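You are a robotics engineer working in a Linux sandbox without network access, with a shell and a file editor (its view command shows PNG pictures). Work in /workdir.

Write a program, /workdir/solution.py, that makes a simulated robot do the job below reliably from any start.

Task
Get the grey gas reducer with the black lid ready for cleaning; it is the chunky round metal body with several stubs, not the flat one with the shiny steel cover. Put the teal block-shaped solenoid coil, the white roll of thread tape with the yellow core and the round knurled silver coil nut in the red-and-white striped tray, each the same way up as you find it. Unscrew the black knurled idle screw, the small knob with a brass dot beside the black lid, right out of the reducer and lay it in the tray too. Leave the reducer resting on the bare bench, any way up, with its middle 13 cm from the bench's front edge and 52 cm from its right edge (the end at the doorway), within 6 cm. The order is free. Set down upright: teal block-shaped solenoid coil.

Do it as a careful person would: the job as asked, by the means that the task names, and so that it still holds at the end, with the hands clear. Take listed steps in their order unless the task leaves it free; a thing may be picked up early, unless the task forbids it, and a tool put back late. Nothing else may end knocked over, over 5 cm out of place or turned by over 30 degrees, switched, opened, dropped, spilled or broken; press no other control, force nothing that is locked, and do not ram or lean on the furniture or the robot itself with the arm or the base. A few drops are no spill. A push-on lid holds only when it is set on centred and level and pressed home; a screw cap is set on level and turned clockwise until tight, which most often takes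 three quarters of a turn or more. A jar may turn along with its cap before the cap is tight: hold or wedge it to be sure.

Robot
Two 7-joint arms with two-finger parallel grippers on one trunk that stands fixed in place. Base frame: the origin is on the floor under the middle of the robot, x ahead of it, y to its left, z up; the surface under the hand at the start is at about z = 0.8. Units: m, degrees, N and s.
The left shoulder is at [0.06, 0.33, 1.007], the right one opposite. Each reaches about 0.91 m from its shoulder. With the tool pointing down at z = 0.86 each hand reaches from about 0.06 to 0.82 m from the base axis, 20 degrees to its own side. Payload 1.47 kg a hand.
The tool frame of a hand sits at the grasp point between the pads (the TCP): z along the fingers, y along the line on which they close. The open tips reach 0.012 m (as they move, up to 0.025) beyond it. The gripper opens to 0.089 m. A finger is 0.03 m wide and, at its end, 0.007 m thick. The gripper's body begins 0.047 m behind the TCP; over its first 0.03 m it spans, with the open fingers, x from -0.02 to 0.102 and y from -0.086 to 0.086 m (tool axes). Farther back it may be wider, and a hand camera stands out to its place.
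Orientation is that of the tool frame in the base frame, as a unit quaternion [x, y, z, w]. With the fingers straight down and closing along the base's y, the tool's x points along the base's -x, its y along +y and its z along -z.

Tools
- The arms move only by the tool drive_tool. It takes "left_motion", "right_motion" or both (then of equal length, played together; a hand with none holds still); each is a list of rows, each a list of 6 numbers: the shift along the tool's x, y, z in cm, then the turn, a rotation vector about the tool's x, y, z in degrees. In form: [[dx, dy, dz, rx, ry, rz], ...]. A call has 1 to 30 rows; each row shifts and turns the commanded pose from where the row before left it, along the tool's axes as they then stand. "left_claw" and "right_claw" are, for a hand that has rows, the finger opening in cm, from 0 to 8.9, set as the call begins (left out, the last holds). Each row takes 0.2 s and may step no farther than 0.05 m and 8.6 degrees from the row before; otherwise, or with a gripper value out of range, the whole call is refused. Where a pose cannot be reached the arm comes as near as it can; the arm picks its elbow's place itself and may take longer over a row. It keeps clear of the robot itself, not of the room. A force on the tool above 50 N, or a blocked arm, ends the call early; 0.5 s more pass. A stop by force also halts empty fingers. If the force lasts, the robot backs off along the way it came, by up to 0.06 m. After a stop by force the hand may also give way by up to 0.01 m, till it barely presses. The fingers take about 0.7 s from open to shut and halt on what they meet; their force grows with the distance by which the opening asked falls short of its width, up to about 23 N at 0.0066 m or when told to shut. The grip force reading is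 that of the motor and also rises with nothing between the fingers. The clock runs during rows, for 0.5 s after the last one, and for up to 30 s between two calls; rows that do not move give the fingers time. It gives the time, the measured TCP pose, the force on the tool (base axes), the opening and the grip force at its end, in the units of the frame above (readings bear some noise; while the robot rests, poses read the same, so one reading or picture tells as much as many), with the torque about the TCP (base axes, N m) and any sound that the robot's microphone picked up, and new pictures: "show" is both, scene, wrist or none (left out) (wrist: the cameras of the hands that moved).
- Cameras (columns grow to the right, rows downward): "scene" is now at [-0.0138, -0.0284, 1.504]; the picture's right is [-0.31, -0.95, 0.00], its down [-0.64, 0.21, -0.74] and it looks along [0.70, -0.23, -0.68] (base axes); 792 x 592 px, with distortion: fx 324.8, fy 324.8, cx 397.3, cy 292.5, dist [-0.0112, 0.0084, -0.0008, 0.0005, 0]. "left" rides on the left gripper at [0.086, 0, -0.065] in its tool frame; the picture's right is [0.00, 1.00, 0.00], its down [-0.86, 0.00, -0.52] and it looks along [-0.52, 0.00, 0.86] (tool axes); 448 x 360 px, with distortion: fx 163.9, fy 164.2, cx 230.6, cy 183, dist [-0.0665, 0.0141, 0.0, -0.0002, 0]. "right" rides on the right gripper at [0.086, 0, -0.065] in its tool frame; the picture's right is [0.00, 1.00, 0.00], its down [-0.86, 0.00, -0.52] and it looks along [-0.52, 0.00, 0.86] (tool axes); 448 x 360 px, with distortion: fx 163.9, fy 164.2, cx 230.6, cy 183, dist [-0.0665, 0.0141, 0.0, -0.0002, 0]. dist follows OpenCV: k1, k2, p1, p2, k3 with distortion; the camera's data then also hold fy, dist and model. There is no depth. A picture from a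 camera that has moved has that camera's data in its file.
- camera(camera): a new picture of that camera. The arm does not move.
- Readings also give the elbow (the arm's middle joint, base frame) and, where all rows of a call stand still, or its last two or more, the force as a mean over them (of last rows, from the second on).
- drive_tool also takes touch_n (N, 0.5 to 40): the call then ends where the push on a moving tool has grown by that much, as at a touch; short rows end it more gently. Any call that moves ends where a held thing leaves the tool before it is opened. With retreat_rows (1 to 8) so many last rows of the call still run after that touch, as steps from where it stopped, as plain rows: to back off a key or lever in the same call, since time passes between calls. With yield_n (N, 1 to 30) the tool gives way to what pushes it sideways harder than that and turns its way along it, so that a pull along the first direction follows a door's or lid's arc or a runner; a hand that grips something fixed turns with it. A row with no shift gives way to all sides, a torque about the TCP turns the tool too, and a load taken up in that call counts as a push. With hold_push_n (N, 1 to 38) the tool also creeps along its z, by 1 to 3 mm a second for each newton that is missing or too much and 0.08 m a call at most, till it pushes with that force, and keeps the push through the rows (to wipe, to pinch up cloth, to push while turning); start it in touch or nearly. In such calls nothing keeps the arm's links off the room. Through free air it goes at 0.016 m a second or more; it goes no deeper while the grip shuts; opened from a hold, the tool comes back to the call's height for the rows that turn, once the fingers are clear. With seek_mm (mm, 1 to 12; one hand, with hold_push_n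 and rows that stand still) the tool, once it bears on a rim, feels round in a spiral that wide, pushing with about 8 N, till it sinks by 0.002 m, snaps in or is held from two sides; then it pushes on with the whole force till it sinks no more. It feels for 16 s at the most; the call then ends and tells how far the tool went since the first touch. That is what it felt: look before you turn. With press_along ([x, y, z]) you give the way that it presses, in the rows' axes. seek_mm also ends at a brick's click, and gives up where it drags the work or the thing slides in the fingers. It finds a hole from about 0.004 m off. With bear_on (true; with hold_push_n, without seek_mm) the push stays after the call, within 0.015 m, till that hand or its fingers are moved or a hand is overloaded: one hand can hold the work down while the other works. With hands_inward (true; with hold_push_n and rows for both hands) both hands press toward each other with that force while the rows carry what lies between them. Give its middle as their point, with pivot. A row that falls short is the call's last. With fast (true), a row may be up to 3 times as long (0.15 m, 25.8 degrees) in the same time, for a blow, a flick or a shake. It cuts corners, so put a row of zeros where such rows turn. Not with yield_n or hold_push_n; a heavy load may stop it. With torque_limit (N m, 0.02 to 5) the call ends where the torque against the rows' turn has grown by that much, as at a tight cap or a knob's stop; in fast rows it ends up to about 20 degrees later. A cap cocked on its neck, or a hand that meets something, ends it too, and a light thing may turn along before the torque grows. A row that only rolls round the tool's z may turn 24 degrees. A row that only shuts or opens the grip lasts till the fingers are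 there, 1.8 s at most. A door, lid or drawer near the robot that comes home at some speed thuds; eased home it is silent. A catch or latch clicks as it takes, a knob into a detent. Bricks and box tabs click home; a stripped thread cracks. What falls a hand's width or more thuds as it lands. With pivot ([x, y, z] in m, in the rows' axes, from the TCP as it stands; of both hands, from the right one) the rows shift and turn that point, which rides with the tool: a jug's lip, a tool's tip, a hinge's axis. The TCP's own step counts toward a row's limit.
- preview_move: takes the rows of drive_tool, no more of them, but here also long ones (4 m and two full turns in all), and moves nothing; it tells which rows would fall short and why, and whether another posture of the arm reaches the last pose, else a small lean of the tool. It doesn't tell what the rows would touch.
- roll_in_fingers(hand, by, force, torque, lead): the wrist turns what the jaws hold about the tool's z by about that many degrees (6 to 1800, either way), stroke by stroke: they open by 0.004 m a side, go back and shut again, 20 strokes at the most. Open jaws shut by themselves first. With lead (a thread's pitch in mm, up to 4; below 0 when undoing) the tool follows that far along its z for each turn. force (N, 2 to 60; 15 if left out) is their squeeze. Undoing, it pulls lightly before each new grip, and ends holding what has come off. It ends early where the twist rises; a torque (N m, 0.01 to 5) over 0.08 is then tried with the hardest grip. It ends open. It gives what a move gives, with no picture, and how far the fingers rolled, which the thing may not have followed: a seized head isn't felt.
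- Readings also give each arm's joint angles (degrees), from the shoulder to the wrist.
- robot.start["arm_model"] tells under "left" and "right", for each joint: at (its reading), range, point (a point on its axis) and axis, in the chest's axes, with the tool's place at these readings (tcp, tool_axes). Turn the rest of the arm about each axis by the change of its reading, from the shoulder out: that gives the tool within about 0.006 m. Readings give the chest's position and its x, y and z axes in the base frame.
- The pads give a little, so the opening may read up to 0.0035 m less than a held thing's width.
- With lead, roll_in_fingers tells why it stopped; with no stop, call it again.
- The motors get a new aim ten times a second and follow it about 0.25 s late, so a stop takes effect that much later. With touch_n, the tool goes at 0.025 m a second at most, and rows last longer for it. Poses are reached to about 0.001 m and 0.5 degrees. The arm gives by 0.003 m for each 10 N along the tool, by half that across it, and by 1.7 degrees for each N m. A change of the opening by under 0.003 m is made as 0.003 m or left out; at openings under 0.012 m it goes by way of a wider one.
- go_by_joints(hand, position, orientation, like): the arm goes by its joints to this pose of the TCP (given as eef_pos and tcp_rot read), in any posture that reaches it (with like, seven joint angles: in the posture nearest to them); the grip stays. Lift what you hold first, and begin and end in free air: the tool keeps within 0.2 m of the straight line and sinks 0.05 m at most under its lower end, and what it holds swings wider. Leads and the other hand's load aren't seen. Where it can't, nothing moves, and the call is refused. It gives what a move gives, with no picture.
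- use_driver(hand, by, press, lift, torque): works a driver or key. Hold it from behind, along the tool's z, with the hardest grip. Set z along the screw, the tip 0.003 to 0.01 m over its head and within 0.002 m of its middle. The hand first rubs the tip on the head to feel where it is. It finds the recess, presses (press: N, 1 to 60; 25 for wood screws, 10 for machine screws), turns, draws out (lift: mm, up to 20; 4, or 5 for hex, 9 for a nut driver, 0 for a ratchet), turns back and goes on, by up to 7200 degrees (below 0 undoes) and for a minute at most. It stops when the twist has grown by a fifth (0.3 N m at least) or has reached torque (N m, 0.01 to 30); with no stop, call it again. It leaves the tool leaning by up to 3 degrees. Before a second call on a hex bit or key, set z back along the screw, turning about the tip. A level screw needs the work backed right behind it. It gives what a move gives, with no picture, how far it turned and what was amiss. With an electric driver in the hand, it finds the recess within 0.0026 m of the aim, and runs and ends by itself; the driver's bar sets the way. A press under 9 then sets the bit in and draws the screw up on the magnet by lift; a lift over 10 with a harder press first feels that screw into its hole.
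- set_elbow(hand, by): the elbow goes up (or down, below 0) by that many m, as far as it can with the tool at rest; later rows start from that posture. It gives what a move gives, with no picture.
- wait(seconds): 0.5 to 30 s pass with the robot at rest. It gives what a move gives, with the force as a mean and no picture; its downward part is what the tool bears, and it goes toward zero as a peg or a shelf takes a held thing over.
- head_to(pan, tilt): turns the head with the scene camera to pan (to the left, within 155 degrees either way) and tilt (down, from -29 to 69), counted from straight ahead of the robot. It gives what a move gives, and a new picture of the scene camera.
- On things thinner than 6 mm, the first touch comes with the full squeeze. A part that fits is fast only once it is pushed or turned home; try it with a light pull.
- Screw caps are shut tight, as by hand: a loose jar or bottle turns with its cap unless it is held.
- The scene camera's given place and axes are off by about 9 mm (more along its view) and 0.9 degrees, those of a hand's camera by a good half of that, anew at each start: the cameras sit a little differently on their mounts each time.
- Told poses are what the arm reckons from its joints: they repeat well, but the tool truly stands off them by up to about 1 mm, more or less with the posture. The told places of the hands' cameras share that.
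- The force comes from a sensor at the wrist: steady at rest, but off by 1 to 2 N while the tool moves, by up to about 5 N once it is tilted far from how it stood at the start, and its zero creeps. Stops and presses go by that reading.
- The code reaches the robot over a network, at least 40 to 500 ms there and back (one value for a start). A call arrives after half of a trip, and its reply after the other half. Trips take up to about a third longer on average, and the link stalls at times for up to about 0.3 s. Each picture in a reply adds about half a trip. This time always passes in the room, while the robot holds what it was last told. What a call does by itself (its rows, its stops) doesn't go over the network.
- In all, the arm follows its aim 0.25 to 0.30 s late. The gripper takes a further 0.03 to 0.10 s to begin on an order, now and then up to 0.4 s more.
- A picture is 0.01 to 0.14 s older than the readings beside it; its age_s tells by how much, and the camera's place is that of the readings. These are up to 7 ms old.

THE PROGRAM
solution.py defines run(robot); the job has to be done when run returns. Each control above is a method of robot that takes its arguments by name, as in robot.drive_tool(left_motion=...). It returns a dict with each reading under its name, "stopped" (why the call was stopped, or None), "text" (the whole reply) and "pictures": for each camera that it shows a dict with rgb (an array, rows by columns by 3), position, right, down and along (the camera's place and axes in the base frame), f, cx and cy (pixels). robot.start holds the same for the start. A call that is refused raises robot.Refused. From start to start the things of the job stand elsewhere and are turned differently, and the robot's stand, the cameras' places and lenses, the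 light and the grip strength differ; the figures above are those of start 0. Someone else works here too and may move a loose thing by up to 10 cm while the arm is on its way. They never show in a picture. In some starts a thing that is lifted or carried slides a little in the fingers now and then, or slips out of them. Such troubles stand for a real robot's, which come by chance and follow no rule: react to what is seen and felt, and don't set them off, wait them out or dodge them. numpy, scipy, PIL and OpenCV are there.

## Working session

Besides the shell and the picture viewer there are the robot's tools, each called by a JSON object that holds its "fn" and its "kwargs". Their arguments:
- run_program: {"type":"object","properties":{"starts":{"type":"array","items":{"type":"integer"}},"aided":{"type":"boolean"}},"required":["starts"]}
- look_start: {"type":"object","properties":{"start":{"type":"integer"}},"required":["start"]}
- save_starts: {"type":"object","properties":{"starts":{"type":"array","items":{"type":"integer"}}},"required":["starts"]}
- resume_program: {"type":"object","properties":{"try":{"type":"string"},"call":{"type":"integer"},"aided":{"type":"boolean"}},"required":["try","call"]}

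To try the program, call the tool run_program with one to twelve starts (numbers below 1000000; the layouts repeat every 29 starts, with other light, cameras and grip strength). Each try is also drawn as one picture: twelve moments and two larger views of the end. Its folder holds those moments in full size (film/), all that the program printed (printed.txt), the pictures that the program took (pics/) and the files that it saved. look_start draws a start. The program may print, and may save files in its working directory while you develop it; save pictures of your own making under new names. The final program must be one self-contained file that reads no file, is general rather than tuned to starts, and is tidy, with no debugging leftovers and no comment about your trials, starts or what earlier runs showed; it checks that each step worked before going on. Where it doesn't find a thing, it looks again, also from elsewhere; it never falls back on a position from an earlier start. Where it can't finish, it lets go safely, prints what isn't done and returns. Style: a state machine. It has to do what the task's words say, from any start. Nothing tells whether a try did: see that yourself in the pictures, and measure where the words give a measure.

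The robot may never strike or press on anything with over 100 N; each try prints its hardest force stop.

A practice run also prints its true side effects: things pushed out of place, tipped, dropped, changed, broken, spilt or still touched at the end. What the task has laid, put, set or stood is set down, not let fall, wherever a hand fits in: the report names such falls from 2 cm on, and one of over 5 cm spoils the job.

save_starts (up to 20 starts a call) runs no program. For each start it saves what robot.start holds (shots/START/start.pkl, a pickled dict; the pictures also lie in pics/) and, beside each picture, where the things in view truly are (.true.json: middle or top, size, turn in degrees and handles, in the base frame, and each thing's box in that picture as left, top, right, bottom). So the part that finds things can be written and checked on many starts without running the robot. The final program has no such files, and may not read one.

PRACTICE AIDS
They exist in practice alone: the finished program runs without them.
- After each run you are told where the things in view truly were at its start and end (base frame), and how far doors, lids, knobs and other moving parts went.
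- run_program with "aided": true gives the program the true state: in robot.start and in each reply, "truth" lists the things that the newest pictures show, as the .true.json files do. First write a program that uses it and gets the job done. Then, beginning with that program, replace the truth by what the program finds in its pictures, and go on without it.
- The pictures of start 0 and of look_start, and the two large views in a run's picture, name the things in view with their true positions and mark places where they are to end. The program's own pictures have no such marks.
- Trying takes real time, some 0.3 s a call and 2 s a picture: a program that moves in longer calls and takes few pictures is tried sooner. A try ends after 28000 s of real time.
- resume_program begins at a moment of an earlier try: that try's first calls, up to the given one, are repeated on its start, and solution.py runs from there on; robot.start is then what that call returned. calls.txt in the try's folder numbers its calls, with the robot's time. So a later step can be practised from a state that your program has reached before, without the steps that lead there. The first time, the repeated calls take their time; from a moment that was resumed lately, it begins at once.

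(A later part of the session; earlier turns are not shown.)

```bash
cd /workdir; cat src/00_head.py src/05_things.py src/10_arm.py
```

```text
"""Gets the gas reducer ready for cleaning: small parts and idle screw into the tray, reducer to its place."""
import itertools
from collections import Counter, namedtuple
from enum import Enum, auto

import cv2
import numpy as np
from scipy import ndimage
from scipy.optimize import least_squares
from scipy.spatial import cKDTree
from scipy.spatial.transform import Rotation

BENCH_Z = 0.8
MAT_Z = BENCH_Z + 0.005
GOAL_FROM_CORNER = np.array([0.13, 0.52, 0.0])  # from the front edge, from the right edge
X, Y, Z = np.eye(3)
STILL = [0.0] * 6

Pose = namedtuple("Pose", "p R")


class Setback(Exception):
    """A step did not come out as planned."""


class NoWay(Setback):
    """No move was found that gets a hand to its aim; nothing has moved."""


# ---------------------------------------------------------------- geometry

def unit(v):
    v = np.asarray(v, float)
    return v / np.linalg.norm(v, axis=-1, keepdims=True)


def wrap(angle, period=360.0):
    return (angle + period / 2) % period - period / 2


def level(azimuth):
    """The level unit vector that points to this azimuth."""
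    return np.array([np.cos(np.radians(azimuth)), np.sin(np.radians(azimuth)), 0.0])


def azimuth_of(v):
    return float(np.degrees(np.arctan2(v[1], v[0])))


def turn_about(axis, angle):
    x, y, z = axis
    k = np.array([[0, -z, y], [z, 0, -x], [-y, x, 0]])
    a = np.radians(angle)
    return np.eye(3) + np.sin(a) * k + (1 - np.cos(a)) * k @ k


def rz(angle):
    return turn_about(Z, angle)


def rotation_vector(R):
    return Rotation.from_matrix(R).as_rotvec(degrees=True)


def frame(z, x):
    z = unit(z)
    x = unit(x - z * (z @ x))
    return np.column_stack([x, np.cross(z, x), z])


def downward(heading, tilt=0.0):
    """Fingers down, hand camera toward heading; a tilt lifts the camera and points the fingers that way."""
    t = np.radians(tilt)
    return frame(np.sin(t) * level(heading) - np.cos(t) * Z, level(heading))


def swing(z):
    """The shortest rotation that takes straight down to z."""
    axis = np.cross(-Z, z)
    if np.linalg.norm(axis) < 1e-6:
        return np.eye(3)
    return turn_about(unit(axis), np.degrees(np.arccos(np.clip(-z[2], -1, 1))))


def heading_of(R):
    return azimuth_of(swing(R[:, 2]).T @ R[:, 0])


def tilt_of(R):
    return float(np.degrees(np.arccos(np.clip(R[2, 2], -1, 1))))


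def placed(points, pose):
    return points @ pose.R.T + pose.p


def compose(base, pose):
    return Pose(placed(pose.p, base), base.R @ pose.R)


def inverted(pose):
    return Pose(-pose.R.T @ pose.p, pose.R.T)


def relative(pose, base):
    return compose(inverted(base), pose)


def shifted(pose, by):
    return Pose(pose.p + by, pose.R)


def at_height(pose, z):
    return Pose(np.append(pose.p[:2], z), pose.R)


def backed(pose, distance):
    return shifted(pose, -distance * pose.R[:, 2])


def gap(a, b):
    """Distance and angle between two poses."""
    return np.linalg.norm(a.p - b.p), np.linalg.norm(rotation_vector(a.R.T @ b.R))


def between(a, b, step, turn, yaw=None):
    """Poses on the straight way from a to b; yaw is the change of heading, by default the shortest."""
    start = heading_of(a.R)
    if yaw is None:
        yaw = wrap(heading_of(b.R) - start)
    lean = np.degrees(np.arccos(np.clip(a.R[:, 2] @ b.R[:, 2], -1, 1)))
    count = int(np.ceil(max(np.linalg.norm(b.p - a.p) / step, (abs(yaw) + 1.3 * lean) / turn, 1)))
    return [Pose(a.p + (b.p - a.p) * t,
                 swing(unit(a.R[:, 2] * (1 - t) + b.R[:, 2] * t)) @ downward(start + yaw * t))
            for t in np.arange(1, count + 1) / count]



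# ---------------------------------------------------------------- the things

# A thing's frame has its origin in its middle; the screw's lies in its knob and the tray's in its foot. The x axis
# runs along the tray, toward the coil's terminals and toward the screw's tip.
# A part's step is the angle between the ways in which it can be gripped, its slot the place in the tray meant for it.
Part = namedtuple("Part", "width height step slot")
PARTS = {"tape": Part(0.055, 0.016, 15, (0.002, 0.0)),
         "coil": Part(0.036, 0.039, 90, (-0.050, 0.0)),
         "nut": Part(0.020, 0.013, 15, (0.058, 0.022)),
         "screw": Part(0.0186, 0.0186, 90, (0.054, -0.020))}
ROUND_PARTS, ANY_WAY_UP = ("tape", "nut"), ("screw",)
KNOB_HALF, SCREW_TIP, THREAD_LENGTH, STROKE_LEAD = 0.007, 0.025, 0.011, 0.001 / 6
TRAY_FLOOR, TRAY_RIM = 0.002, 0.021
TRAY_INSIDE, TRAY_OUTSIDE = np.array([0.085, 0.044]), np.array([0.096, 0.056])  # half lengths

# The reducer has its z along the stubs and the screw, and its lid facing -y. It rests on the rim of its drum and
# two rear pins, which gives it this stance on a level top.
REDUCER_STANCE = Pose(0.052 * Z, turn_about(X, -61))
KNOB_TOP = np.array([0.0718, -0.0342, 0.0645])
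DRUM_GRIP, DRUM_WIDTH = np.array([0.004, -0.026, 0.025]), 0.075
# Its cylinders in mm: the axis, the other two coordinates of the axis, the two ends, the radius.
REDUCER_CYLINDERS = [
    ("y", (3.5, -20.5), -48, 2, 69), ("y", (3.5, -20.5), 2, 6, 72), ("y", (3.5, -20.5), -58, -48, 66),
    ("y", (71.8, 18.5), -59, 4, 13.7), ("y", (71.8, 18.5), -63.5, -59, 7),
    ("z", (71.8, -34.2), 18, 64.5, 10), ("z", (3.5, -23), 45, 66, 12.5),
    ("z", (40.5, -23), 30, 53, 14), ("z", (40.5, -23), 53, 93, 7.8),
    ("z", (-33.5, -23), 30, 53, 14), ("z", (-33.5, -23), 53, 93, 7.8),
    ("z", (-70, -26), 0, 55, 13), ("z", (-70, -26), 55, 94, 6),
    ("y", (32.3, 10.5), 6, 30, 8), ("y", (32.3, 10.5), 30, 63.5, 4),
    ("y", (-25, 10), 6, 30, 10), ("y", (-25, 10), 30, 62, 4),
] + [("y", 73.3 * level(bolt)[:2] + (3.5, -20.5), -55, 6, 5) for bolt in range(0, 360, 60)]


def cylinder_surface(radius, low, high, spacing=0.003):
    """Points on a cylinder round the z axis."""
    rings = [(radius, z) for z in np.linspace(low, high, int((high - low) / spacing) + 2)]
    rings += itertools.product(np.linspace(0, radius, int(radius / spacing) + 2)[:-1], (low, high))
    return np.array([r * level(azimuth) + z * Z for r, z in rings
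                     for azimuth in np.linspace(0, 360, int(2 * np.pi * r / spacing) + 1, endpoint=False)])


def box_surface(low, high, spacing=0.003):
    axes = [np.linspace(a, b, int((b - a) / spacing) + 2) for a, b in zip(low, high)]
    grid = np.stack(np.meshgrid(*axes), -1).reshape(-1, 3)
    return grid[(np.isclose(grid, low) | np.isclose(grid, high)).any(1)]


def reducer_surface():
    points = []
    for axis, (a, b), low, high, radius in REDUCER_CYLINDERS:
        shell = cylinder_surface(radius, low, high, 4.0) + [a, b, 0]
        points.append(shell[:, [0, 2, 1]] if axis == "y" else shell)
    return np.vstack(points) / 1000


def tray_surface():
    (a, b), (c, d) = TRAY_INSIDE, TRAY_OUTSIDE
    walls = [box_surface((a, -d, 0.0), (c, d, TRAY_RIM)), box_surface((-c, b, 0.0), (c, d, TRAY_RIM))]
    return np.vstack(walls + [wall * [-1, -1, 1] for wall in walls])


SURFACES = {
    "tape": cylinder_surface(0.0275, -0.008, 0.008),
    "nut": cylinder_surface(0.0105, -0.0065, 0.0065),
    "coil": np.vstack([box_surface((-0.020, -0.018, -0.0195), (0.020, 0.018, 0.0195)),
                       box_surface((0.020, -0.011, 0.007), (0.031, 0.011, 0.011))]),
    "screw": np.vstack([cylinder_surface(0.0093, -0.007, 0.007), cylinder_surface(0.0035, 0.007, 0.025)])[:, ::-1],
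    "tray": tray_surface(),
    "reducer": reducer_surface(),
}
TAPE_SHAFT = cylinder_surface(0.030, TRAY_FLOOR, 0.04) + (*PARTS["tape"].slot, 0)  # its way down into the tray
# What the hands keep away from, as seen from the bench's corner: the clutter at its back and the door post.
SURROUNDINGS = np.vstack([box_surface((0.66, 0.0, 0.0), (0.661, 1.0, 0.5), 0.02),
                          box_surface((0.45, -0.1, 0.0), (0.66, 0.0, 0.6), 0.02)])


def foot_of(name, pose):
    """The height of a thing's lowest point."""
    return placed(SURFACES[name], pose)[:, 2].min()


def standing(name, R, point):
    """The pose of a thing that is turned by R and has its foot on the level of this point, its middle above it."""
    return Pose(point - foot_of(name, Pose(np.zeros(3), R)) * Z, R)


def as_spheres(points, every=3):
    return np.column_stack([points[::every], np.zeros(len(points[::every]))])


class Obstacles:
    """The surfaces of known things and further points, for keeping clear of them."""

    def __init__(self, poses, points=()):
        surfaces = [placed(SURFACES[name], pose) for name, pose in poses.items()]
        self.tree = cKDTree(np.vstack([*surfaces, *points, np.zeros(3)]))

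    def clearance(self, spheres, poses):
        """The least distance of the spheres (x, y, z, radius) from any thing, over these poses."""
        centres = np.stack([placed(spheres[:, :3], pose) for pose in poses])
        return float((np.minimum(self.tree.query(centres, distance_upper_bound=0.1)[0], 0.1) - spheres[:, 3]).min())

# ---------------------------------------------------------------- the arms

CAMERA_PLACE = np.array([0.086, 0.0, -0.065])
CAMERA_AXIS = unit([-0.518, 0.0, 0.855])
PAST_THE_LOAD = unit([-0.27, 0.0, 0.96])  # a line of sight that a held part does not block
WIDE_OPEN = 0.089


def fingertip(opening):
    """How far the tips reach beyond the TCP: the fingers swing forward as they shut."""
    return np.sqrt(0.055 ** 2 - (opening / 2 - 0.009) ** 2) - 0.030


def hand_shape(opening):
    """Fingers, knuckles, body, camera and wrist as spheres (x, y, z, radius) in the tool frame."""
    half, tip = min(opening, WIDE_OPEN) / 2, fingertip(min(opening, WIDE_OPEN))
    spheres = [(x, side * (half + r), z, r) for x in (-0.011, 0.0, 0.011) for side in (-1, 1)
               for z, r in ((tip - 0.004, 0.004), (tip - 0.014, 0.005), (tip - 0.026, 0.007), (tip - 0.040, 0.009))]
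    spheres += [(0.0, y, -0.067, 0.020) for y in np.linspace(-1, 1, 7) * (half + 0.026)]
    spheres += [(x, y, -0.062, 0.015) for x in (0.035, 0.06, 0.087) for y in (-0.012, 0.012)]
    spheres += [(x, y, -0.087, 0.012) for x in (-0.032, 0.032) for y in np.linspace(-0.05, 0.05, 6)]
    spheres += [(0.0, y, -0.125, 0.045) for y in (-0.025, 0.025)]
    spheres += [(0.0, 0.0, z, 0.048) for z in (-0.17, -0.21, -0.25)]
    return np.array(spheres)


def looking_at(target, eye, heading, sight=CAMERA_AXIS):
    """The tool pose whose camera is at eye and has the target on this line of sight."""
    R = frame(np.asarray(target) - eye, level(heading)) @ frame(sight, level(0)).T
    return Pose(np.asarray(eye) - R @ CAMERA_PLACE, R)


class Link:
    """The robot together with its newest readings."""

    def __init__(self, robot):
        self.robot = robot
        self.reading = robot.start

    def call(self, control, **arguments):
        try:
            self.reading = getattr(self.robot, control)(**arguments)
        except self.robot.Refused as refusal:
            raise Setback(f"{control} was refused: {refusal}") from refusal
        dev_reply(self.reading)  #DEV
        return self.reading

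    @property
    def has_dropped(self):
        return "left the tool" in (self.reading.get("stopped") or "")


class Arm:
    """One arm: its kinematics, its moves and its camera."""

    def __init__(self, link, name):
        self.link, self.name = link, name
        self.side = 1 if name == "left" else -1
        start = link.robot.start
        model = start["arm_model"][name]
        axes, chest = np.array(start["chest axes"]).T, np.array(start["chest position"])
        self.zero = np.array(model["at"], float)
        self.limits = np.array(model["range"], float)
        self.points = np.array(model["point"]) @ axes.T + chest
        self.axes = unit(np.array(model["axis"]) @ axes.T)
        self.tool = Pose(axes @ model["tcp"] + chest, axes @ np.array(model["tool_axes"]).T)
        self.shoulder = self.points[0]
        self.ready = Pose(self.shoulder + 0.45 * level(-25 * self.side) + 0.06 * Z, downward(-25 * self.side))
        self.rest = Pose(self.shoulder + 0.45 * level(35 * self.side) + 0.09 * Z, downward(35 * self.side))
        self.camera_error = None

    # readings

    def read(self, key):
        return np.array(self.link.reading[f"{self.name}_{key}"], float)

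    @property
    def pose(self):
        return Pose(self.read("eef_pos"), Rotation.from_quat(self.read("tcp_rot")).as_matrix())

    @property
    def joints(self):
        return self.read("joint angles")

    @property
    def opening(self):
        return float(self.read("opening"))

    @property
    def force(self):
        return self.read("mean force" if f"{self.name}_mean force" in self.link.reading else "force")

    def look(self, load=None):
        """A new picture of the hand's camera; load is the surface of a held thing, in the tool frame."""
        picture = self.link.robot.camera(camera=self.name)["pictures"][self.name]
        pieces = hand_outline(self.opening) + ([] if load is None else [load])
        return View(picture, [placed(piece, self.pose) for piece in pieces], self.camera_error)

    # kinematics

    def forward(self, joints):
        R, shift, points, axes = np.eye(3), np.zeros(3), [], []
        for axis, point, angle in zip(self.axes, self.points, joints - self.zero):
            points.append(R @ point + shift)
            axes.append(R @ axis)
            turn = turn_about(axis, angle)
            shift = shift + R @ (point - turn @ point)
            R = R @ turn
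        return Pose(R @ self.tool.p + shift, R @ self.tool.R), np.array(points), np.array(axes)

    def inverse(self, pose, joints, rounds=30):
        """Joint angles near the given ones that reach the pose clear of all limits, or None."""
        low, high = self.limits[:, 0] + 5, self.limits[:, 1] - 5
        low[3], high[3] = 33, 168  # the elbow neither stretched nor folded shut
        for _ in range(rounds):
            now, points, axes = self.forward(joints)
            error = np.concatenate([pose.p - now.p, 0.25 * np.radians(rotation_vector(pose.R @ now.R.T))])
            if np.linalg.norm(error) < 5e-4:
                return joints
            jacobian = np.vstack([np.cross(axes, now.p - points).T, 0.25 * axes.T])
            for _ in range(3):
                step = np.degrees(jacobian.T @ np.linalg.solve(jacobian @ jacobian.T + 2e-4 * np.eye(6), error))
                blocked = ((joints <= low) & (step < 0)) | ((joints >= high) & (step > 0))
                if not blocked.any():
                    break
                jacobian[:, blocked] = 0
            joints = np.clip(joints + step * min(1, 20 / max(abs(step).max(), 1e-9)), low, high)
        return None

    def bearing(self, pose):
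        """The azimuth of the wrist as seen from the shoulder."""
        return azimuth_of(backed(pose, 0.25).p - self.shoulder)

    def posture(self, pose, needed=False):
        """An elbow-up posture for the pose, or None. The wrist bends upward only for a pose that is needed."""
        bearing = self.bearing(pose)
        roll = np.clip(wrap(8 + self.side * (heading_of(pose.R) - bearing)), -160, 160)
        joints = self.inverse(pose, np.array([-self.side * bearing, 20, 0, 105, 0, 60, roll]))
        return None if joints is None or joints[5] < (-70 if needed else -20) or abs(joints[2]) > 100 else joints

    def winding(self, pose, joints):
        """The heading of the pose, counted on through full turns as the last joint is."""
        expected = self.bearing(pose) + self.side * (joints[6] - 8)
        return expected + wrap(heading_of(pose.R) - expected)

    def follows(self, poses, joints):
        """The posture after following these poses from the given one, or None if one is out of reach."""
        for pose in poses:
            if joints is not None:
                joints = self.inverse(pose, joints, rounds=15)
        return joints

    # moves

    def rows(self, rows, opening=None, **options):
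        """Plays rows; returns why they were stopped, or None."""
        options[f"{self.name}_motion"] = rows
        if opening is not None:
            options[f"{self.name}_claw"] = round(100 * min(opening, WIDE_OPEN), 2)
        return self.link.call("drive_tool", **options)["stopped"]

    def play(self, poses, opening=None, **options):
        """Goes through the poses, one a row; returns why it was stopped, or None."""
        (p, R), rows = self.pose, []
        for pose in poses:
            shift = np.round(100 * R.T @ (pose.p - p), 2)
            turn = np.round(rotation_vector(R.T @ pose.R), 2)
            rows.append([*shift.tolist(), *turn.tolist()])
            p, R = p + R @ shift / 100, R @ Rotation.from_rotvec(turn, degrees=True).as_matrix()
        for first in range(0, len(rows), 30):
            stopped = self.rows(rows[first:first + 30], opening, **options)
            if stopped:
                return stopped
        return None

    def go(self, goal, step=0.04, turn=7.0, yaw=None, opening=None):
        """A straight move through free air."""
        self.arrive(between(self.pose, goal, step, turn, yaw), opening)

    def arrive(self, poses, opening=None, slack=0.008):
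        stopped = self.play(poses, opening)
        distance, angle = gap(self.pose, poses[-1])
        log('   go', self.name, poses[-1].p.round(3), 'err %.1f mm %.1f deg' % (distance * 1000, angle), self.joints.round().astype(int), stopped or (self.link.reading['text'][:300] if distance > 0.006 else '')) if stopped or distance > 0.002 or angle > 1 else None  #DEV
        if stopped or distance > slack or angle > 4:
            raise Setback(stopped or f"the {self.name} hand fell short of its aim")

    def feel(self, goal, force=2.5):
        """Creeps toward the goal; returns whether something was touched on the way."""
        return bool(self.play(between(self.pose, goal, 0.003, 2.0), touch_n=force))

    def grip(self, opening):
        self.rows([STILL] * 5, opening)
        return self.opening

    def within_reach(self, pose):
        """The pose, drawn in toward the shoulder as far as it takes to reach it."""
        inward = -level(azimuth_of(pose.p - self.shoulder))
        drawn = (shifted(pose, distance * inward) for distance in np.arange(0.0, 0.3, 0.04))
        return next((near for near in drawn if self.posture(near) is not None), pose)

    def route(self, goal, obstacles, shape):
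        """The lowest way to the goal that the arm can follow with room to spare round the hand."""
        here, joints = self.pose, self.posture(goal, needed=True)
        if joints is None:
            raise NoWay(f"the {self.name} hand cannot reach its aim")
        yaw = self.winding(goal, joints) - self.winding(here, self.joints)
        wanted = min(0.035, obstacles.clearance(shape, [here, goal]) - 0.002)
        ways = []
        for rise in (None, 0.0, 0.04, 0.08, 0.13, 0.19):
            if rise is None:
                way = between(here, goal, 0.035, 7.0, yaw)
            else:
                height = max(here.p[2], goal.p[2]) + rise
                leave, reach = (self.within_reach(at_height(pose, height)) for pose in (here, goal))
                way = (between(here, leave, 0.03, 7.0) + [leave] + between(leave, reach, 0.035, 7.0, yaw)
                       + [reach] + between(reach, goal, 0.03, 7.0))
            ways.append((obstacles.clearance(shape, way), way))
            if ways[-1][0] >= wanted and self.follows(way[1::2], self.joints) is not None:
                return way
        for room, way in sorted(ways, key=lambda option: -option[0]):
            if room > 0.004 and self.follows(way[1::2], self.joints) is not None:
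                return way
        raise NoWay(f"the {self.name} hand has no free way to its aim")

    def travel(self, goal, obstacles, opening=None, load=None):
        """Goes to a pose in free air, round the things that are known; load is the surface of a held thing."""
        shape = hand_shape(max(self.opening, opening or 0.0))
        if load is not None:
            return self.arrive(self.route(goal, obstacles, np.vstack([shape, as_spheres(load)])))
        if self.is_wound():
            self.unwind(obstacles)
        try:
            way = self.route(goal, obstacles, shape)
        except NoWay:
            if self.posture(goal, needed=True) is None:
                raise
            self.unwind(obstacles)
            way = self.route(goal, obstacles, shape)
        return self.arrive(way, opening)

    def jump(self, goal):
        """Goes by the joints from one pose high above the bench to another, ending with the elbow up."""
        joints = self.posture(goal)
        if joints is None:
            raise NoWay(f"the {self.name} hand cannot reach its aim")
        stopped = self.link.call("go_by_joints", hand=self.name, position=goal.p.tolist(), like=joints.tolist(),
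                                 orientation=Rotation.from_matrix(goal.R).as_quat().tolist())["stopped"]
        log('   jump', self.joints.round(), joints.round(), gap(self.pose, goal)) if abs(self.joints - joints).max() > 25 or gap(self.pose, goal)[0] > 0.003 else None  #DEV
        if stopped:
            raise Setback(stopped)

    def is_wound(self):
        """Whether the shoulder has wound itself toward its limits, or the wrist has flipped over."""
        joints = self.joints
        return abs(joints[[0, 2, 4]]).max() > 100 or joints[5] < -10

    def unwind(self, obstacles):
        """Takes the empty hand up and back, and from there to the ready posture."""
        log('   unwind', self.joints.round())  #DEV
        try:
            way = self.route(self.ready, obstacles, hand_shape(self.opening))
        except NoWay:
            log('   unwind by rising')  #DEV
            way = between(self.pose, self.within_reach(at_height(self.pose, self.ready.p[2])), 0.03, 7.0)
        self.play(way)
        if self.pose.p[2] < self.ready.p[2] - 0.06:
            raise Setback(f"the {self.name} hand did not get clear of the bench")
        self.jump(self.ready)

    def park(self, obstacles):
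        if gap(self.pose, self.rest)[0] > 0.02:
            self.travel(self.rest, obstacles)
```

```bash
cd /workdir; cat dev/e33.py; echo ------; cat runs/056_start107/log.txt | cut -c1-220; echo -----; grep -n -E "stroke|pull|SETBACK|UNSCREW" runs/055_start107/log.txt | cut -c1-220
```

```text
def run(robot):
    robot = Spy(robot)
    job = Job(robot)
    arm = job.arm
    g = arm.pose
    call = job.link.call
    def verbose(control, **k):
        r = call(control, **k)
        m = np.array(k['right_motion']).sum(0)
        t = TRUTH.get('reducer', {}); s = TRUTH.get('screw', {})
        log('   >', m[[2, 5]].round(2), k.get('right_claw'), 'pos', ((arm.pose.p - g.p) @ g.R * 1000).round(1), 'rot', rotation_vector(g.R.T @ arm.pose.R).round(1), 'F', (arm.force @ g.R).round(1), 'open', arm.opening, 'q', arm.joints.round(), r['stopped'], t.get('centre'), t.get('yaw'), s.get('centre'), s.get('tilt'))
        if m[2] > 0 or k.get('right_claw', 0) > 3:
            robot.camera(camera='right')
        return r
    job.link.call = verbose
    job.strokes = 60
    job.known['reducer'] = tpose('reducer', TRUTH['reducer']) if 'reducer' in TRUTH else Pose(np.zeros(3), np.eye(3))
    try:
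        job.unscrew()
    except Setback as s:
        log('SETBACK', s)
------
 486.3    > [  0. -60.] 0.96 pos [ 0.8  0.6 -0.2] rot [  0.   -0.2 -60.5] F [ 1.3 -0.7 -1.8] open 0.0179 q [ -32.   69.   74.  100.  -22.   18. -156.] None [0.73, 0.083, 0.858] 168.0 [0.653, 0.061, 0.918] 61
 486.3    stroke 0 0.0179 [ 0.8  0.6 -0.2] 60.5 err [ 0.  0. -1.] yaw 0.0 tilt 61/60 [0.653, 0.061, 0.918]
 488.3    > [0. 0.] 3.16 pos [-0.5  0.6  0.4] rot [  0.1  -0.1 -60.6] F [-0.1 -0.  -0.6] open 0.032 q [ -32.   69.   74.  100.  -22.   18. -156.] None [0.73, 0.083, 0.857] 168.0 [0.652, 0.061, 0.917] 61
 489.9    > [ 0 60] None pos [-0.3  0.1 -0.4] rot [-0.1 -0.2 -0.1] F [-0.8  1.7  1.2] open 0.032 q [ -29.   61.   69.  101.    1.   16. -112.] None [0.73, 0.083, 0.857] 168.0 [0.652, 0.061, 0.917] 61
 492.1    > [  0. -60.] 0.96 pos [ 0.4  0.2 -0.4] rot [ -0.1  -0.1 -60.5] F [ 0.1 -0.  -0.7] open 0.0185 q [ -32.   69.   74.  100.  -22.   18. -156.] None [0.73, 0.083, 0.858] 168.0 [0.653, 0.061, 0.918] 61
 493.8    > [-0.15  0.  ] None pos [ 0.3 -0.1 -0.4] rot [ -0.    0.  -60.3] F [0.6 0.2 1.1] open 0.0185 q [ -32.   70.   74.  100.  -22.   18. -156.] None [0.73, 0.083, 0.858] 168.0 [0.652, 0.061, 0.917] 61
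 493.8    pull 62 0.15 [0.2 0.7 1.7] 0.0185 61
 494.8    > [0.15 0.  ] None pos [ 0.3  0.2 -0.4] rot [  0.    0.  -60.1] F [ 0.6 -0.4 -0.8] open 0.0185 q [ -32.   70.   74.  100.  -22.   18. -156.] None [0.73, 0.083, 0.858] 168.0 [0.652, 0.061, 0.918] 61
 497.4    > [0. 0.] 3.16 pos [-0.9  0.3 -0. ] rot [  0.    0.  -60.1] F [-0.4  0.5 -0.5] open 0.0312 q [ -32.   70.   74.  100.  -22.   18. -156.] None [0.73, 0.083, 0.857] 168.0 [0.652, 0.061, 0.917] 61
 499.1    > [ 0 60] None pos [-0.4  0.2  0.1] rot [ 0.1  0.1 -0. ] F [-1.2  1.1 -0.3] open 0.0312 q [ -29.   61.   69.  101.    1.   17. -112.] None [0.73, 0.083, 0.857] 168.0 [0.652, 0.061, 0.917] 61
 501.2    > [  0. -60.] 0.96 pos [ 0.3  0.3 -0.5] rot [  0.2  -0.2 -60.6] F [ 0.1 -0.2 -0.5] open 0.0189 q [ -32.   69.   74.  100.  -22.   18. -156.] None [0.73, 0.083, 0.858] 168.0 [0.652, 0.061, 0.918] 61
 503.0    > [-0.15  0.  ] None pos [ 0.2 -0.1 -0.5] rot [  0.2  -0.  -60.4] F [ 0.6 -0.1  1. ] open 0.0189 q [ -32.   69.   74.  100.  -22.   18. -156.] None [0.73, 0.083, 0.858] 168.0 [0.652, 0.061, 0.918] 61
 503.0    pull 63 0.15 [1.  0.5 1.5] 0.0189 61
 504.7    > [-0.15  0.  ] None pos [ 0.  -1.1 -1. ] rot [  0.2   0.1 -60.4] F [-1.   0.2  3.7] open 0.0189 q [ -32.   69.   74.  100.  -22.   18. -156.] None [0.729, 0.082, 0.858] 168.0 [0.652, 0.06, 0.917] 61
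 504.7    pull 63 0.3 [-0.1 -0.7  4.1] 0.0189 61
 505.7    > [0.3 0. ] None pos [-0.4  0.3 -1.2] rot [  0.2  -0.  -60.4] F [ 0.3 -0.7 -2.4] open 0.0189 q [ -32.   69.   74.  100.  -22.   18. -156.] None [0.73, 0.082, 0.858] 168.0 [0.652, 0.06, 0.918] 61
 507.9    > [0. 0.] 3.16 pos [-0.8 -0.1  0. ] rot [  0.2  -0.  -60.4] F [-1.2  1.  -0.6] open 0.0316 q [ -32.   69.   74.  100.  -22.   18. -156.] None [0.729, 0.082, 0.857] 168.0 [0.651, 0.06, 0.917] 61
 509.6    > [ 0 60] None pos [-0.8  0.2 -0.1] rot [-0.1 -0.  -0.1] F [-1.4  0.9 -0.7] open 0.0316 q [ -29.   61.   69.  101.    2.   17. -113.] None [0.729, 0.082, 0.857] 168.0 [0.651, 0.06, 0.917] 61
 511.8    > [  0. -60.] 0.96 pos [ 0.2 -0.4 -0.8] rot [ -0.3  -0.  -60.2] F [-1.  -0.5 -3.6] open 0.0185 q [ -32.   69.   74.  101.  -22.   18. -156.] None [0.73, 0.082, 0.858] 168.0 [0.652, 0.06, 0.918] 60
 513.5    > [-0.15  0.  ] None pos [ 0.1 -0.4 -0.9] rot [ -0.3  -0.1 -60.1] F [-0.5  1.1  1.1] open 0.0185 q [ -32.   70.   74.  101.  -22.   18. -156.] None [0.73, 0.082, 0.858] 168.0 [0.652, 0.06, 0.918] 60
 513.5    pull 64 0.15 [0.2 0.7 1.7] 0.0185 61
 514.5    > [0.15 0.  ] None pos [ 0.2  0.7 -1. ] rot [ -0.3   0.1 -60.2] F [ 0.1 -0.4 -1.8] open 0.0185 q [ -32.   70.   74.  100.  -22.   18. -156.] None [0.73, 0.082, 0.858] 168.0 [0.653, 0.06, 0.919] 60
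 516.8    > [0. 0.] 3.16 pos [-0.3  0.7  0. ] rot [  0.2  -0.2 -60.1] F [-0.9  0.9 -0.8] open 0.032 q [ -32.   69.   74.  100.  -22.   18. -156.] None [0.729, 0.082, 0.857] 168.0 [0.651, 0.06, 0.917] 61
 518.4    > [ 0 60] None pos [-0.4 -0.1 -0.1] rot [-0.  -0.1  0.2] F [-1.5  0.9 -0.4] open 0.032 q [ -29.   61.   69.  101.    2.   17. -112.] None [0.729, 0.082, 0.857] 168.0 [0.651, 0.06, 0.917] 61
 520.8    > [  0. -60.] 0.96 pos [ 0.5  0.2 -0.9] rot [ -0.2  -0.1 -60.1] F [ 0.3 -1.1 -4.9] open 0.0179 q [ -32.   70.   75.  100.  -24.   18. -154.] None [0.73, 0.082, 0.858] 168.0 [0.653, 0.06, 0.919] 60
 522.5    > [-0.15  0.  ] None pos [ 0.5 -0.2 -1. ] rot [ -0.2  -0.1 -60.2] F [0.5 0.  0.8] open 0.0179 q [ -32.   70.   74.  101.  -22.   18. -156.] None [0.73, 0.082, 0.858] 168.0 [0.653, 0.06, 0.918] 60
 522.5    pull 65 0.15 [1.4 0.8 1.7] 0.0179 60
 523.5    > [0.15 0.  ] None pos [ 0.4  0.7 -1.1] rot [ -0.2  -0.1 -60.2] F [ 1.6 -0.9 -3.3] open 0.0179 q [ -32.   70.   74.  100.  -22.   18. -156.] None [0.73, 0.082, 0.858] 168.0 [0.653, 0.06, 0.919] 60
 526.2    > [0. 0.] 3.16 pos [ 0.5  0.4 -1.1] rot [ -0.2  -0.1 -60.2] F [-0.9  0.8 -0. ] open 0.032 q [ -32.   70.   74.  101.  -22.   18. -156.] None [0.729, 0.082, 0.857] 168.0 [0.651, 0.06, 0.917] 61
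 527.9    > [ 0 60] None pos [-0.4  0.1 -0.2] rot [-0.2 -0.1 -0.2] F [-1.   0.8 -1. ] open 0.032 q [ -29.   61.   69.  101.    1.   16. -113.] None [0.729, 0.082, 0.857] 168.0 [0.651, 0.06, 0.917] 61
 530.1    > [  0. -60.] 0.96 pos [ 0.1 -0.7 -0.6] rot [  0.1  -0.1 -60.3] F [-0.8 -0.6 -2.5] open 0.0189 q [ -32.   69.   74.  100.  -22.   18. -156.] None [0.729, 0.082, 0.858] 168.0 [0.652, 0.06, 0.918] 60
 531.8    > [-0.15  0.  ] None pos [ 0.   0.2 -1.8] rot [  0.2   0.1 -60.1] F [-0.4  0.  -0.1] open 0.0189 q [ -32.   69.   74.  100.  -22.   18. -156.] None [0.729, 0.082, 0.858] 168.0 [0.652, 0.059, 0.919] 60
 531.8    pull 66 0.15 [ 1.   0.1 -0.1] 0.0189 61
 533.6    > [-0.15  0.  ] None pos [-0.5 -0.2 -2.7] rot [  0.1  -0.2 -60.1] F [-0.8  0.6 -0.2] open 0.0189 q [ -32.   69.   74.  100.  -22.   18. -156.] None [0.729, 0.082, 0.857] 168.0 [0.652, 0.058, 0.919] 60
 533.6    pull 66 0.3 [ 0.3 -0.  -0.1] 0.0189 61
 535.3    > [-0.2  0. ] None pos [-0.3  0.4 -4.6] rot [  0.1  -0.2 -60.1] F [-1.4  1.2 -0.1] open 0.0189 q [ -32.   69.   74.  101.  -22.   19. -156.] None [0.729, 0.082, 0.857] 168.0 [0.652, 0.056, 0.92] 60
 535.3    pull 66 0.5 [-0.5 -0.2 -0.1] 0.0189 61
 537.0    > [-0.4  0. ] None pos [-0.3  0.3 -9. ] rot [  0.1  -0.2 -60.1] F [-1.3  1.2  0. ] open 0.0189 q [ -33.   69.   75.  101.  -22.   19. -156.] None [0.729, 0.082, 0.857] 168.0 [0.651, 0.052, 0.922] 60
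 537.0    pull 66 0.9 [-0.5 -0.1  0.1] 0.0189 61
 539.0    ~ screw [0.651, 0.052, 0.922] -174.0 60 -> [0.647, 0.031, 0.934] -173.0 60
 539.0    > [-2.5  0. ] None pos [ -0.2   0.2 -33.9] rot [  0.1  -0.2 -60.1] F [-1.3  1.1 -0.1] open 0.0189 q [ -38.   68.   77.  104.  -22.   20. -156.] None [0.729, 0.082, 0.857] 168.0 [0.647, 0.031, 0.934] 60
-----
60: 162.9 UNSCREW screw
61: 164.8    stroke 0 0.0189 [-0.2 -0.8 -0.3] 60.1 err [ 1.5  0.9 -0.8] yaw 0.2 tilt 60/61 [0.657, 0.069, 0.912]
62: 207.5    stroke 8 0.0189 [ 0.3 -0.7 -0.5] 60.1 err [ 2.5  0.9 -0.8] yaw 0.2 tilt 60/61 [0.656, 0.069, 0.913]
63: 251.0    stroke 16 0.0189 [ 0.5 -0.7 -0.3] 60.1 err [ 2.5 -0.1 -0.8] yaw 1.2 tilt 60/61 [0.655, 0.068, 0.913]
64: 293.7    stroke 24 0.0189 [ 1.1 -0.6 -0. ] 60.2 err [ 3.5 -0.1 -1.8] yaw 1.2 tilt 60/61 [0.655, 0.067, 0.914]
65: 337.2    stroke 32 0.0179 [ 0.8 -0.2 -0.6] 60.2 err [ 3.5 -0.1 -1.8] yaw 1.2 tilt 60/61 [0.654, 0.066, 0.915]
66: 379.7    stroke 40 0.0189 [ 1.   0.1 -0.4] 60.2 err [ 3.5 -0.1 -1.8] yaw 1.2 tilt 60/61 [0.653, 0.065, 0.916]
67: 422.1    stroke 48 0.0179 [ 0.9 -0.7 -0.6] 60.0 BAD err [ 4.5 -0.1 -1.8] yaw 1.2 tilt 60/61 [0.653, 0.064, 0.916]
68: 465.0    stroke 56 0.0189 [1.  0.1 0.1] 60.2 BAD err [ 4.5 -0.1 -1.8] yaw 1.2 tilt 60/61 [0.653, 0.062, 0.917]
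69: 493.6    pull 62 0.15 [1.3 1.  1.5] 0.0185 61
70: 495.4    pull 62 0.3 [0.2 0.4 3.3] 0.0185 61
71: 503.6    pull 63 0.15 [ 4.8  0.7 -2. ] 0.0189 61
72: 505.3    pull 63 0.3 [ 2.9 -0.1  1.6] 0.0189 61
73: 514.3    pull 64 0.15 [ 4.2  0.1 -2.6] 0.0179 61
74: 516.1    pull 64 0.3 [ 3.  -0.2  0.4] 0.0179 61
75: 517.8    pull 64 0.5 [ 2.3 -0.   3.6] 0.0179 61
76: 525.2    stroke 64 0.0185 [ 1.2 -2.8 -0.4] 59.3 err [ 3.5  0.9 -1.8] yaw -1.8 tilt 60/60 [0.655, 0.058, 0.919]
77: 526.9    pull 65 0.15 [ 2.9 -0.1 -1.1] 0.0185 60
78: 528.7    pull 65 0.3 [2.  0.4 2.7] 0.0185 60
79: 537.6    pull 66 0.15 [ 1.  -0.1 -0.7] 0.0189 60
80: 539.3    pull 66 0.3 [1.2 0.6 0.6] 0.0189 60
81: 541.1    pull 66 0.5 [-0.1  0.3  3.4] 0.0189 60
82: 550.0    pull 67 0.15 [2.4 1.  0.9] 0.0179 60
83: 551.7    pull 67 0.3 [1.8 0.8 2.1] 0.0179 60
85: 560.6    pull 68 0.15 [ 2.4 -0.1 -0.2] 0.0179 60
86: 562.3    pull 68 0.3 [ 1.3 -0.4  3. ] 0.0179 60
87: 571.5    pull 69 0.15 [ 1.1 -0.  -0.2] 0.0175 60
88: 573.2    pull 69 0.3 [ 0.1 -0.5  2.8] 0.0175 60
89: 582.1    pull 70 0.15 [-0.6  0.6  1.5] 0.0179 60
90: 583.8    pull 70 0.3 [-1.6  0.3  2.9] 0.0179 60
93: 590.4 SETBACK the fingers did not close on the knob
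100: 609.9 UNSCREW screw
101: 611.8    stroke 0 0.0092 [ 0.5 -0.   0.3] 60.5 err [ 0.3 -0.3  0.2] yaw -0.0 tilt 60/61 [0.617, -0.022, 0.814]
102: 611.8 SETBACK the fingers did not close on the knob
```

```bash
cd /workdir; sed -n 50,125p runs/055_start107/log.txt | cut -c1-220; ls runs/055_start107 runs/055_start107/film; sed -n 245,300p runs/055_start107/calls.txt | cut -c1-200
```

```text
 133.3 SET_DOWN nut
 136.7    ~ nut [0.399, -0.013, 0.838] -105.0 0 -> [0.399, -0.012, 0.811] -91.0 3
 136.7    down True [0.1 1.2 0.8] [ 0.7  0.2 -0.6] 0.0192
 140.4    saw nut 1 views 0.73/37 err [-0.1  1.9 -1.7] yaw 0.0 tilt 0/0 
 140.4 CHOOSE nut
 140.4 APPROACH_SCREW screw
 153.3    go right [ 0.688 -0.046  1.028] err 2.0 mm 0.1 deg [  -6   51   38   50   14   80 -154] 
 155.1    saw reducer 3 views 0.68/138 err [ 1.5  0.9 -0.8] yaw 0.2 tilt 60/61 
 159.6    go right [0.648 0.019 0.941] err 2.5 mm 0.3 deg [ -19   39   50  101   53   29 -146] 
 159.6    shows 0.82 of 24
 162.9 UNSCREW screw
 164.8    stroke 0 0.0189 [-0.2 -0.8 -0.3] 60.1 err [ 1.5  0.9 -0.8] yaw 0.2 tilt 60/61 [0.657, 0.069, 0.912]
 207.5    stroke 8 0.0189 [ 0.3 -0.7 -0.5] 60.1 err [ 2.5  0.9 -0.8] yaw 0.2 tilt 60/61 [0.656, 0.069, 0.913]
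 251.0    stroke 16 0.0189 [ 0.5 -0.7 -0.3] 60.1 err [ 2.5 -0.1 -0.8] yaw 1.2 tilt 60/61 [0.655, 0.068, 0.913]
 293.7    stroke 24 0.0189 [ 1.1 -0.6 -0. ] 60.2 err [ 3.5 -0.1 -1.8] yaw 1.2 tilt 60/61 [0.655, 0.067, 0.914]
 337.2    stroke 32 0.0179 [ 0.8 -0.2 -0.6] 60.2 err [ 3.5 -0.1 -1.8] yaw 1.2 tilt 60/61 [0.654, 0.066, 0.915]
 379.7    stroke 40 0.0189 [ 1.   0.1 -0.4] 60.2 err [ 3.5 -0.1 -1.8] yaw 1.2 tilt 60/61 [0.653, 0.065, 0.916]
 422.1    stroke 48 0.0179 [ 0.9 -0.7 -0.6] 60.0 BAD err [ 4.5 -0.1 -1.8] yaw 1.2 tilt 60/61 [0.653, 0.064, 0.916]
 465.0    stroke 56 0.0189 [1.  0.1 0.1] 60.2 BAD err [ 4.5 -0.1 -1.8] yaw 1.2 tilt 60/61 [0.653, 0.062, 0.917]
 493.6    pull 62 0.15 [1.3 1.  1.5] 0.0185 61
 495.4    pull 62 0.3 [0.2 0.4 3.3] 0.0185 61
 503.6    pull 63 0.15 [ 4.8  0.7 -2. ] 0.0189 61
 505.3    pull 63 0.3 [ 2.9 -0.1  1.6] 0.0189 61
 514.3    pull 64 0.15 [ 4.2  0.1 -2.6] 0.0179 61
 516.1    pull 64 0.3 [ 3.  -0.2  0.4] 0.0179 61
 517.8    pull 64 0.5 [ 2.3 -0.   3.6] 0.0179 61
 525.2    stroke 64 0.0185 [ 1.2 -2.8 -0.4] 59.3 err [ 3.5  0.9 -1.8] yaw -1.8 tilt 60/60 [0.655, 0.058, 0.919]
 526.9    pull 65 0.15 [ 2.9 -0.1 -1.1] 0.0185 60
 528.7    pull 65 0.3 [2.  0.4 2.7] 0.0185 60
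 537.6    pull 66 0.15 [ 1.  -0.1 -0.7] 0.0189 60
 539.3    pull 66 0.3 [1.2 0.6 0.6] 0.0189 60
 541.1    pull 66 0.5 [-0.1  0.3  3.4] 0.0189 60
 550.0    pull 67 0.15 [2.4 1.  0.9] 0.0179 60
 551.7    pull 67 0.3 [1.8 0.8 2.1] 0.0179 60
 555.5    ~ screw [0.657, 0.056, 0.921] -53.0 60 -> [0.653, 0.056, 0.916] -46.0 66
 560.6    pull 68 0.15 [ 2.4 -0.1 -0.2] 0.0179 60
 562.3    pull 68 0.3 [ 1.3 -0.4  3. ] 0.0179 60
 571.5    pull 69 0.15 [ 1.1 -0.  -0.2] 0.0175 60
 573.2    pull 69 0.3 [ 0.1 -0.5  2.8] 0.0175 60
 582.1    pull 70 0.15 [-0.6  0.6  1.5] 0.0179 60
 583.8    pull 70 0.3 [-1.6  0.3  2.9] 0.0179 60
 587.2    ~ screw [0.657, 0.053, 0.923] 155.0 61 -> [0.657, 0.053, 0.914] 152.0 57
 588.5    ~ screw [0.657, 0.053, 0.914] 152.0 57 -> [0.621, -0.02, 0.814] -151.0 88
 590.4 SETBACK the fingers did not close on the knob
 590.4 RECOVER screw
 590.4    recover [0.6513 0.0466 0.9264] 0.0096 [ 0.   0.4 -0.6] None
 594.1 CHOOSE screw
 594.1 APPROACH_SCREW screw
 597.5    go right [0.651 0.058 0.999] err 2.3 mm 0.1 deg [ -3  38  48  81 -25  48 -98] 
 602.6    saw reducer 3 views 0.72/141 err [ 0.3 -0.3  0.2] yaw -0.0 tilt 60/61 
 609.9 UNSCREW screw
 611.8    stroke 0 0.0092 [ 0.5 -0.   0.3] 60.5 err [ 0.3 -0.3  0.2] yaw -0.0 tilt 60/61 [0.617, -0.022, 0.814]
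 611.8 SETBACK the fingers did not close on the knob
 611.8 RECOVER screw
 611.8    recover [0.6512 0.0397 0.9283] 0.0092 [ 1.6 -0.3 -0.2] None
 615.5 CHOOSE screw
 615.5 SEARCH screw
 638.7    saw screw 4 views 0.66/119 err [1.1 0.3 0.9] yaw 0.0 tilt 0/90 rival 0.44/78 at [ 0.634 -0.046  0.817]
 638.7 CHOOSE screw
 638.7 APPROACH_PART screw
 638.7    plan right [ 0.618 -0.021  0.833] heading 117 lean 0 w 0.019 open 0.039  
 642.4    saw screw 1 views 0.59/31 err [2.2 0.2 0.9] yaw 0.0 tilt 0/90 
 642.4 PICK_PART screw
 644.1    saw screw 1 views 0.57/30 err [1.9 0.6 0.9] yaw 0.0 tilt 0/90 
 650.0    width 0.0192 [ 0.16  0.41 -0.84]
 650.0 CARRY screw
 650.0    carry  foot 0.838 heading -180 slot [ 58. -12.  11.]
 654.5    ~ screw [0.618, -0.022, 0.814] -153.0 90 -> [0.433, -0.013, 0.846] -91.0 90
 654.5    shows 0.71 of 86
 654.5 SET_DOWN screw
 658.3    ~ screw [0.433, -0.013, 0.846] -91.0 90 -> [0.433, -0.013, 0.813] -91.0 90
 658.3    down True [0.2 0.5 2. ] [ 0.2  0.1 -0.5] 0.0192
 662.2    saw screw 1 views 0.58/30 err [ 3.5  1.9 -1.4] yaw 0.0 tilt 0/90 
 662.2 CHOOSE screw
 662.2 GRIP_REDUCER reducer
 670.2    saw reducer 3 views 0.68/138 err [1.2 0.4 0.8] yaw -0.3 tilt 60/61 
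runs/055_start107:
calls.txt
film
film.png
log.txt
pics
printed.txt
solution.py
views.pkl

runs/055_start107/film:
00_0s.png
01_26s.png
02_93s.png
03_123s.png
04_159s.png
05_199s.png
06_262s.png
07_328s.png
08_406s.png
09_504s.png
10_658s.png
11_772s.png
245 470.3 s drive_tool
246 472.2 s drive_tool
247 473.6 s drive_tool
248 475.6 s drive_tool
249 477.6 s drive_tool
250 478.9 s drive_tool
251 480.9 s drive_tool
252 482.8 s drive_tool
253 484.3 s drive_tool
254 486.2 s drive_tool
255 488.4 s drive_tool
256 489.7 s drive_tool
257 491.9 s drive_tool
258 493.6 s drive_tool
259 495.4 s drive_tool
260 496.3 s drive_tool
261 498.4 s drive_tool
262 499.9 s drive_tool
263 501.8 s drive_tool
264 503.6 s drive_tool
265 505.3 s drive_tool
266 506.3 s drive_tool
267 509.1 s drive_tool
268 510.4 s drive_tool
269 512.6 s drive_tool
270 514.3 s drive_tool
271 516.1 s drive_tool
272 517.8 s drive_tool
273 518.8 s drive_tool
274 521.6 s drive_tool
275 522.9 s drive_tool
276 525.2 s drive_tool
277 526.9 s drive_tool
278 528.7 s drive_tool
279 529.6 s drive_tool
280 532.5 s drive_tool
281 533.8 s drive_tool
282 535.8 s drive_tool
283 537.6 s drive_tool
284 539.3 s drive_tool
285 541.1 s drive_tool
286 542.0 s drive_tool
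287 544.8 s drive_tool
288 546.3 s drive_tool
289 548.2 s drive_tool
290 550.0 s drive_tool
291 551.7 s drive_tool
292 552.7 s drive_tool
293 555.5 s drive_tool
294 556.9 s drive_tool
295 558.8 s drive_tool
296 560.6 s drive_tool
297 562.3 s drive_tool
298 563.3 s drive_tool
299 566.3 s drive_tool
300 567.6 s drive_tool
```

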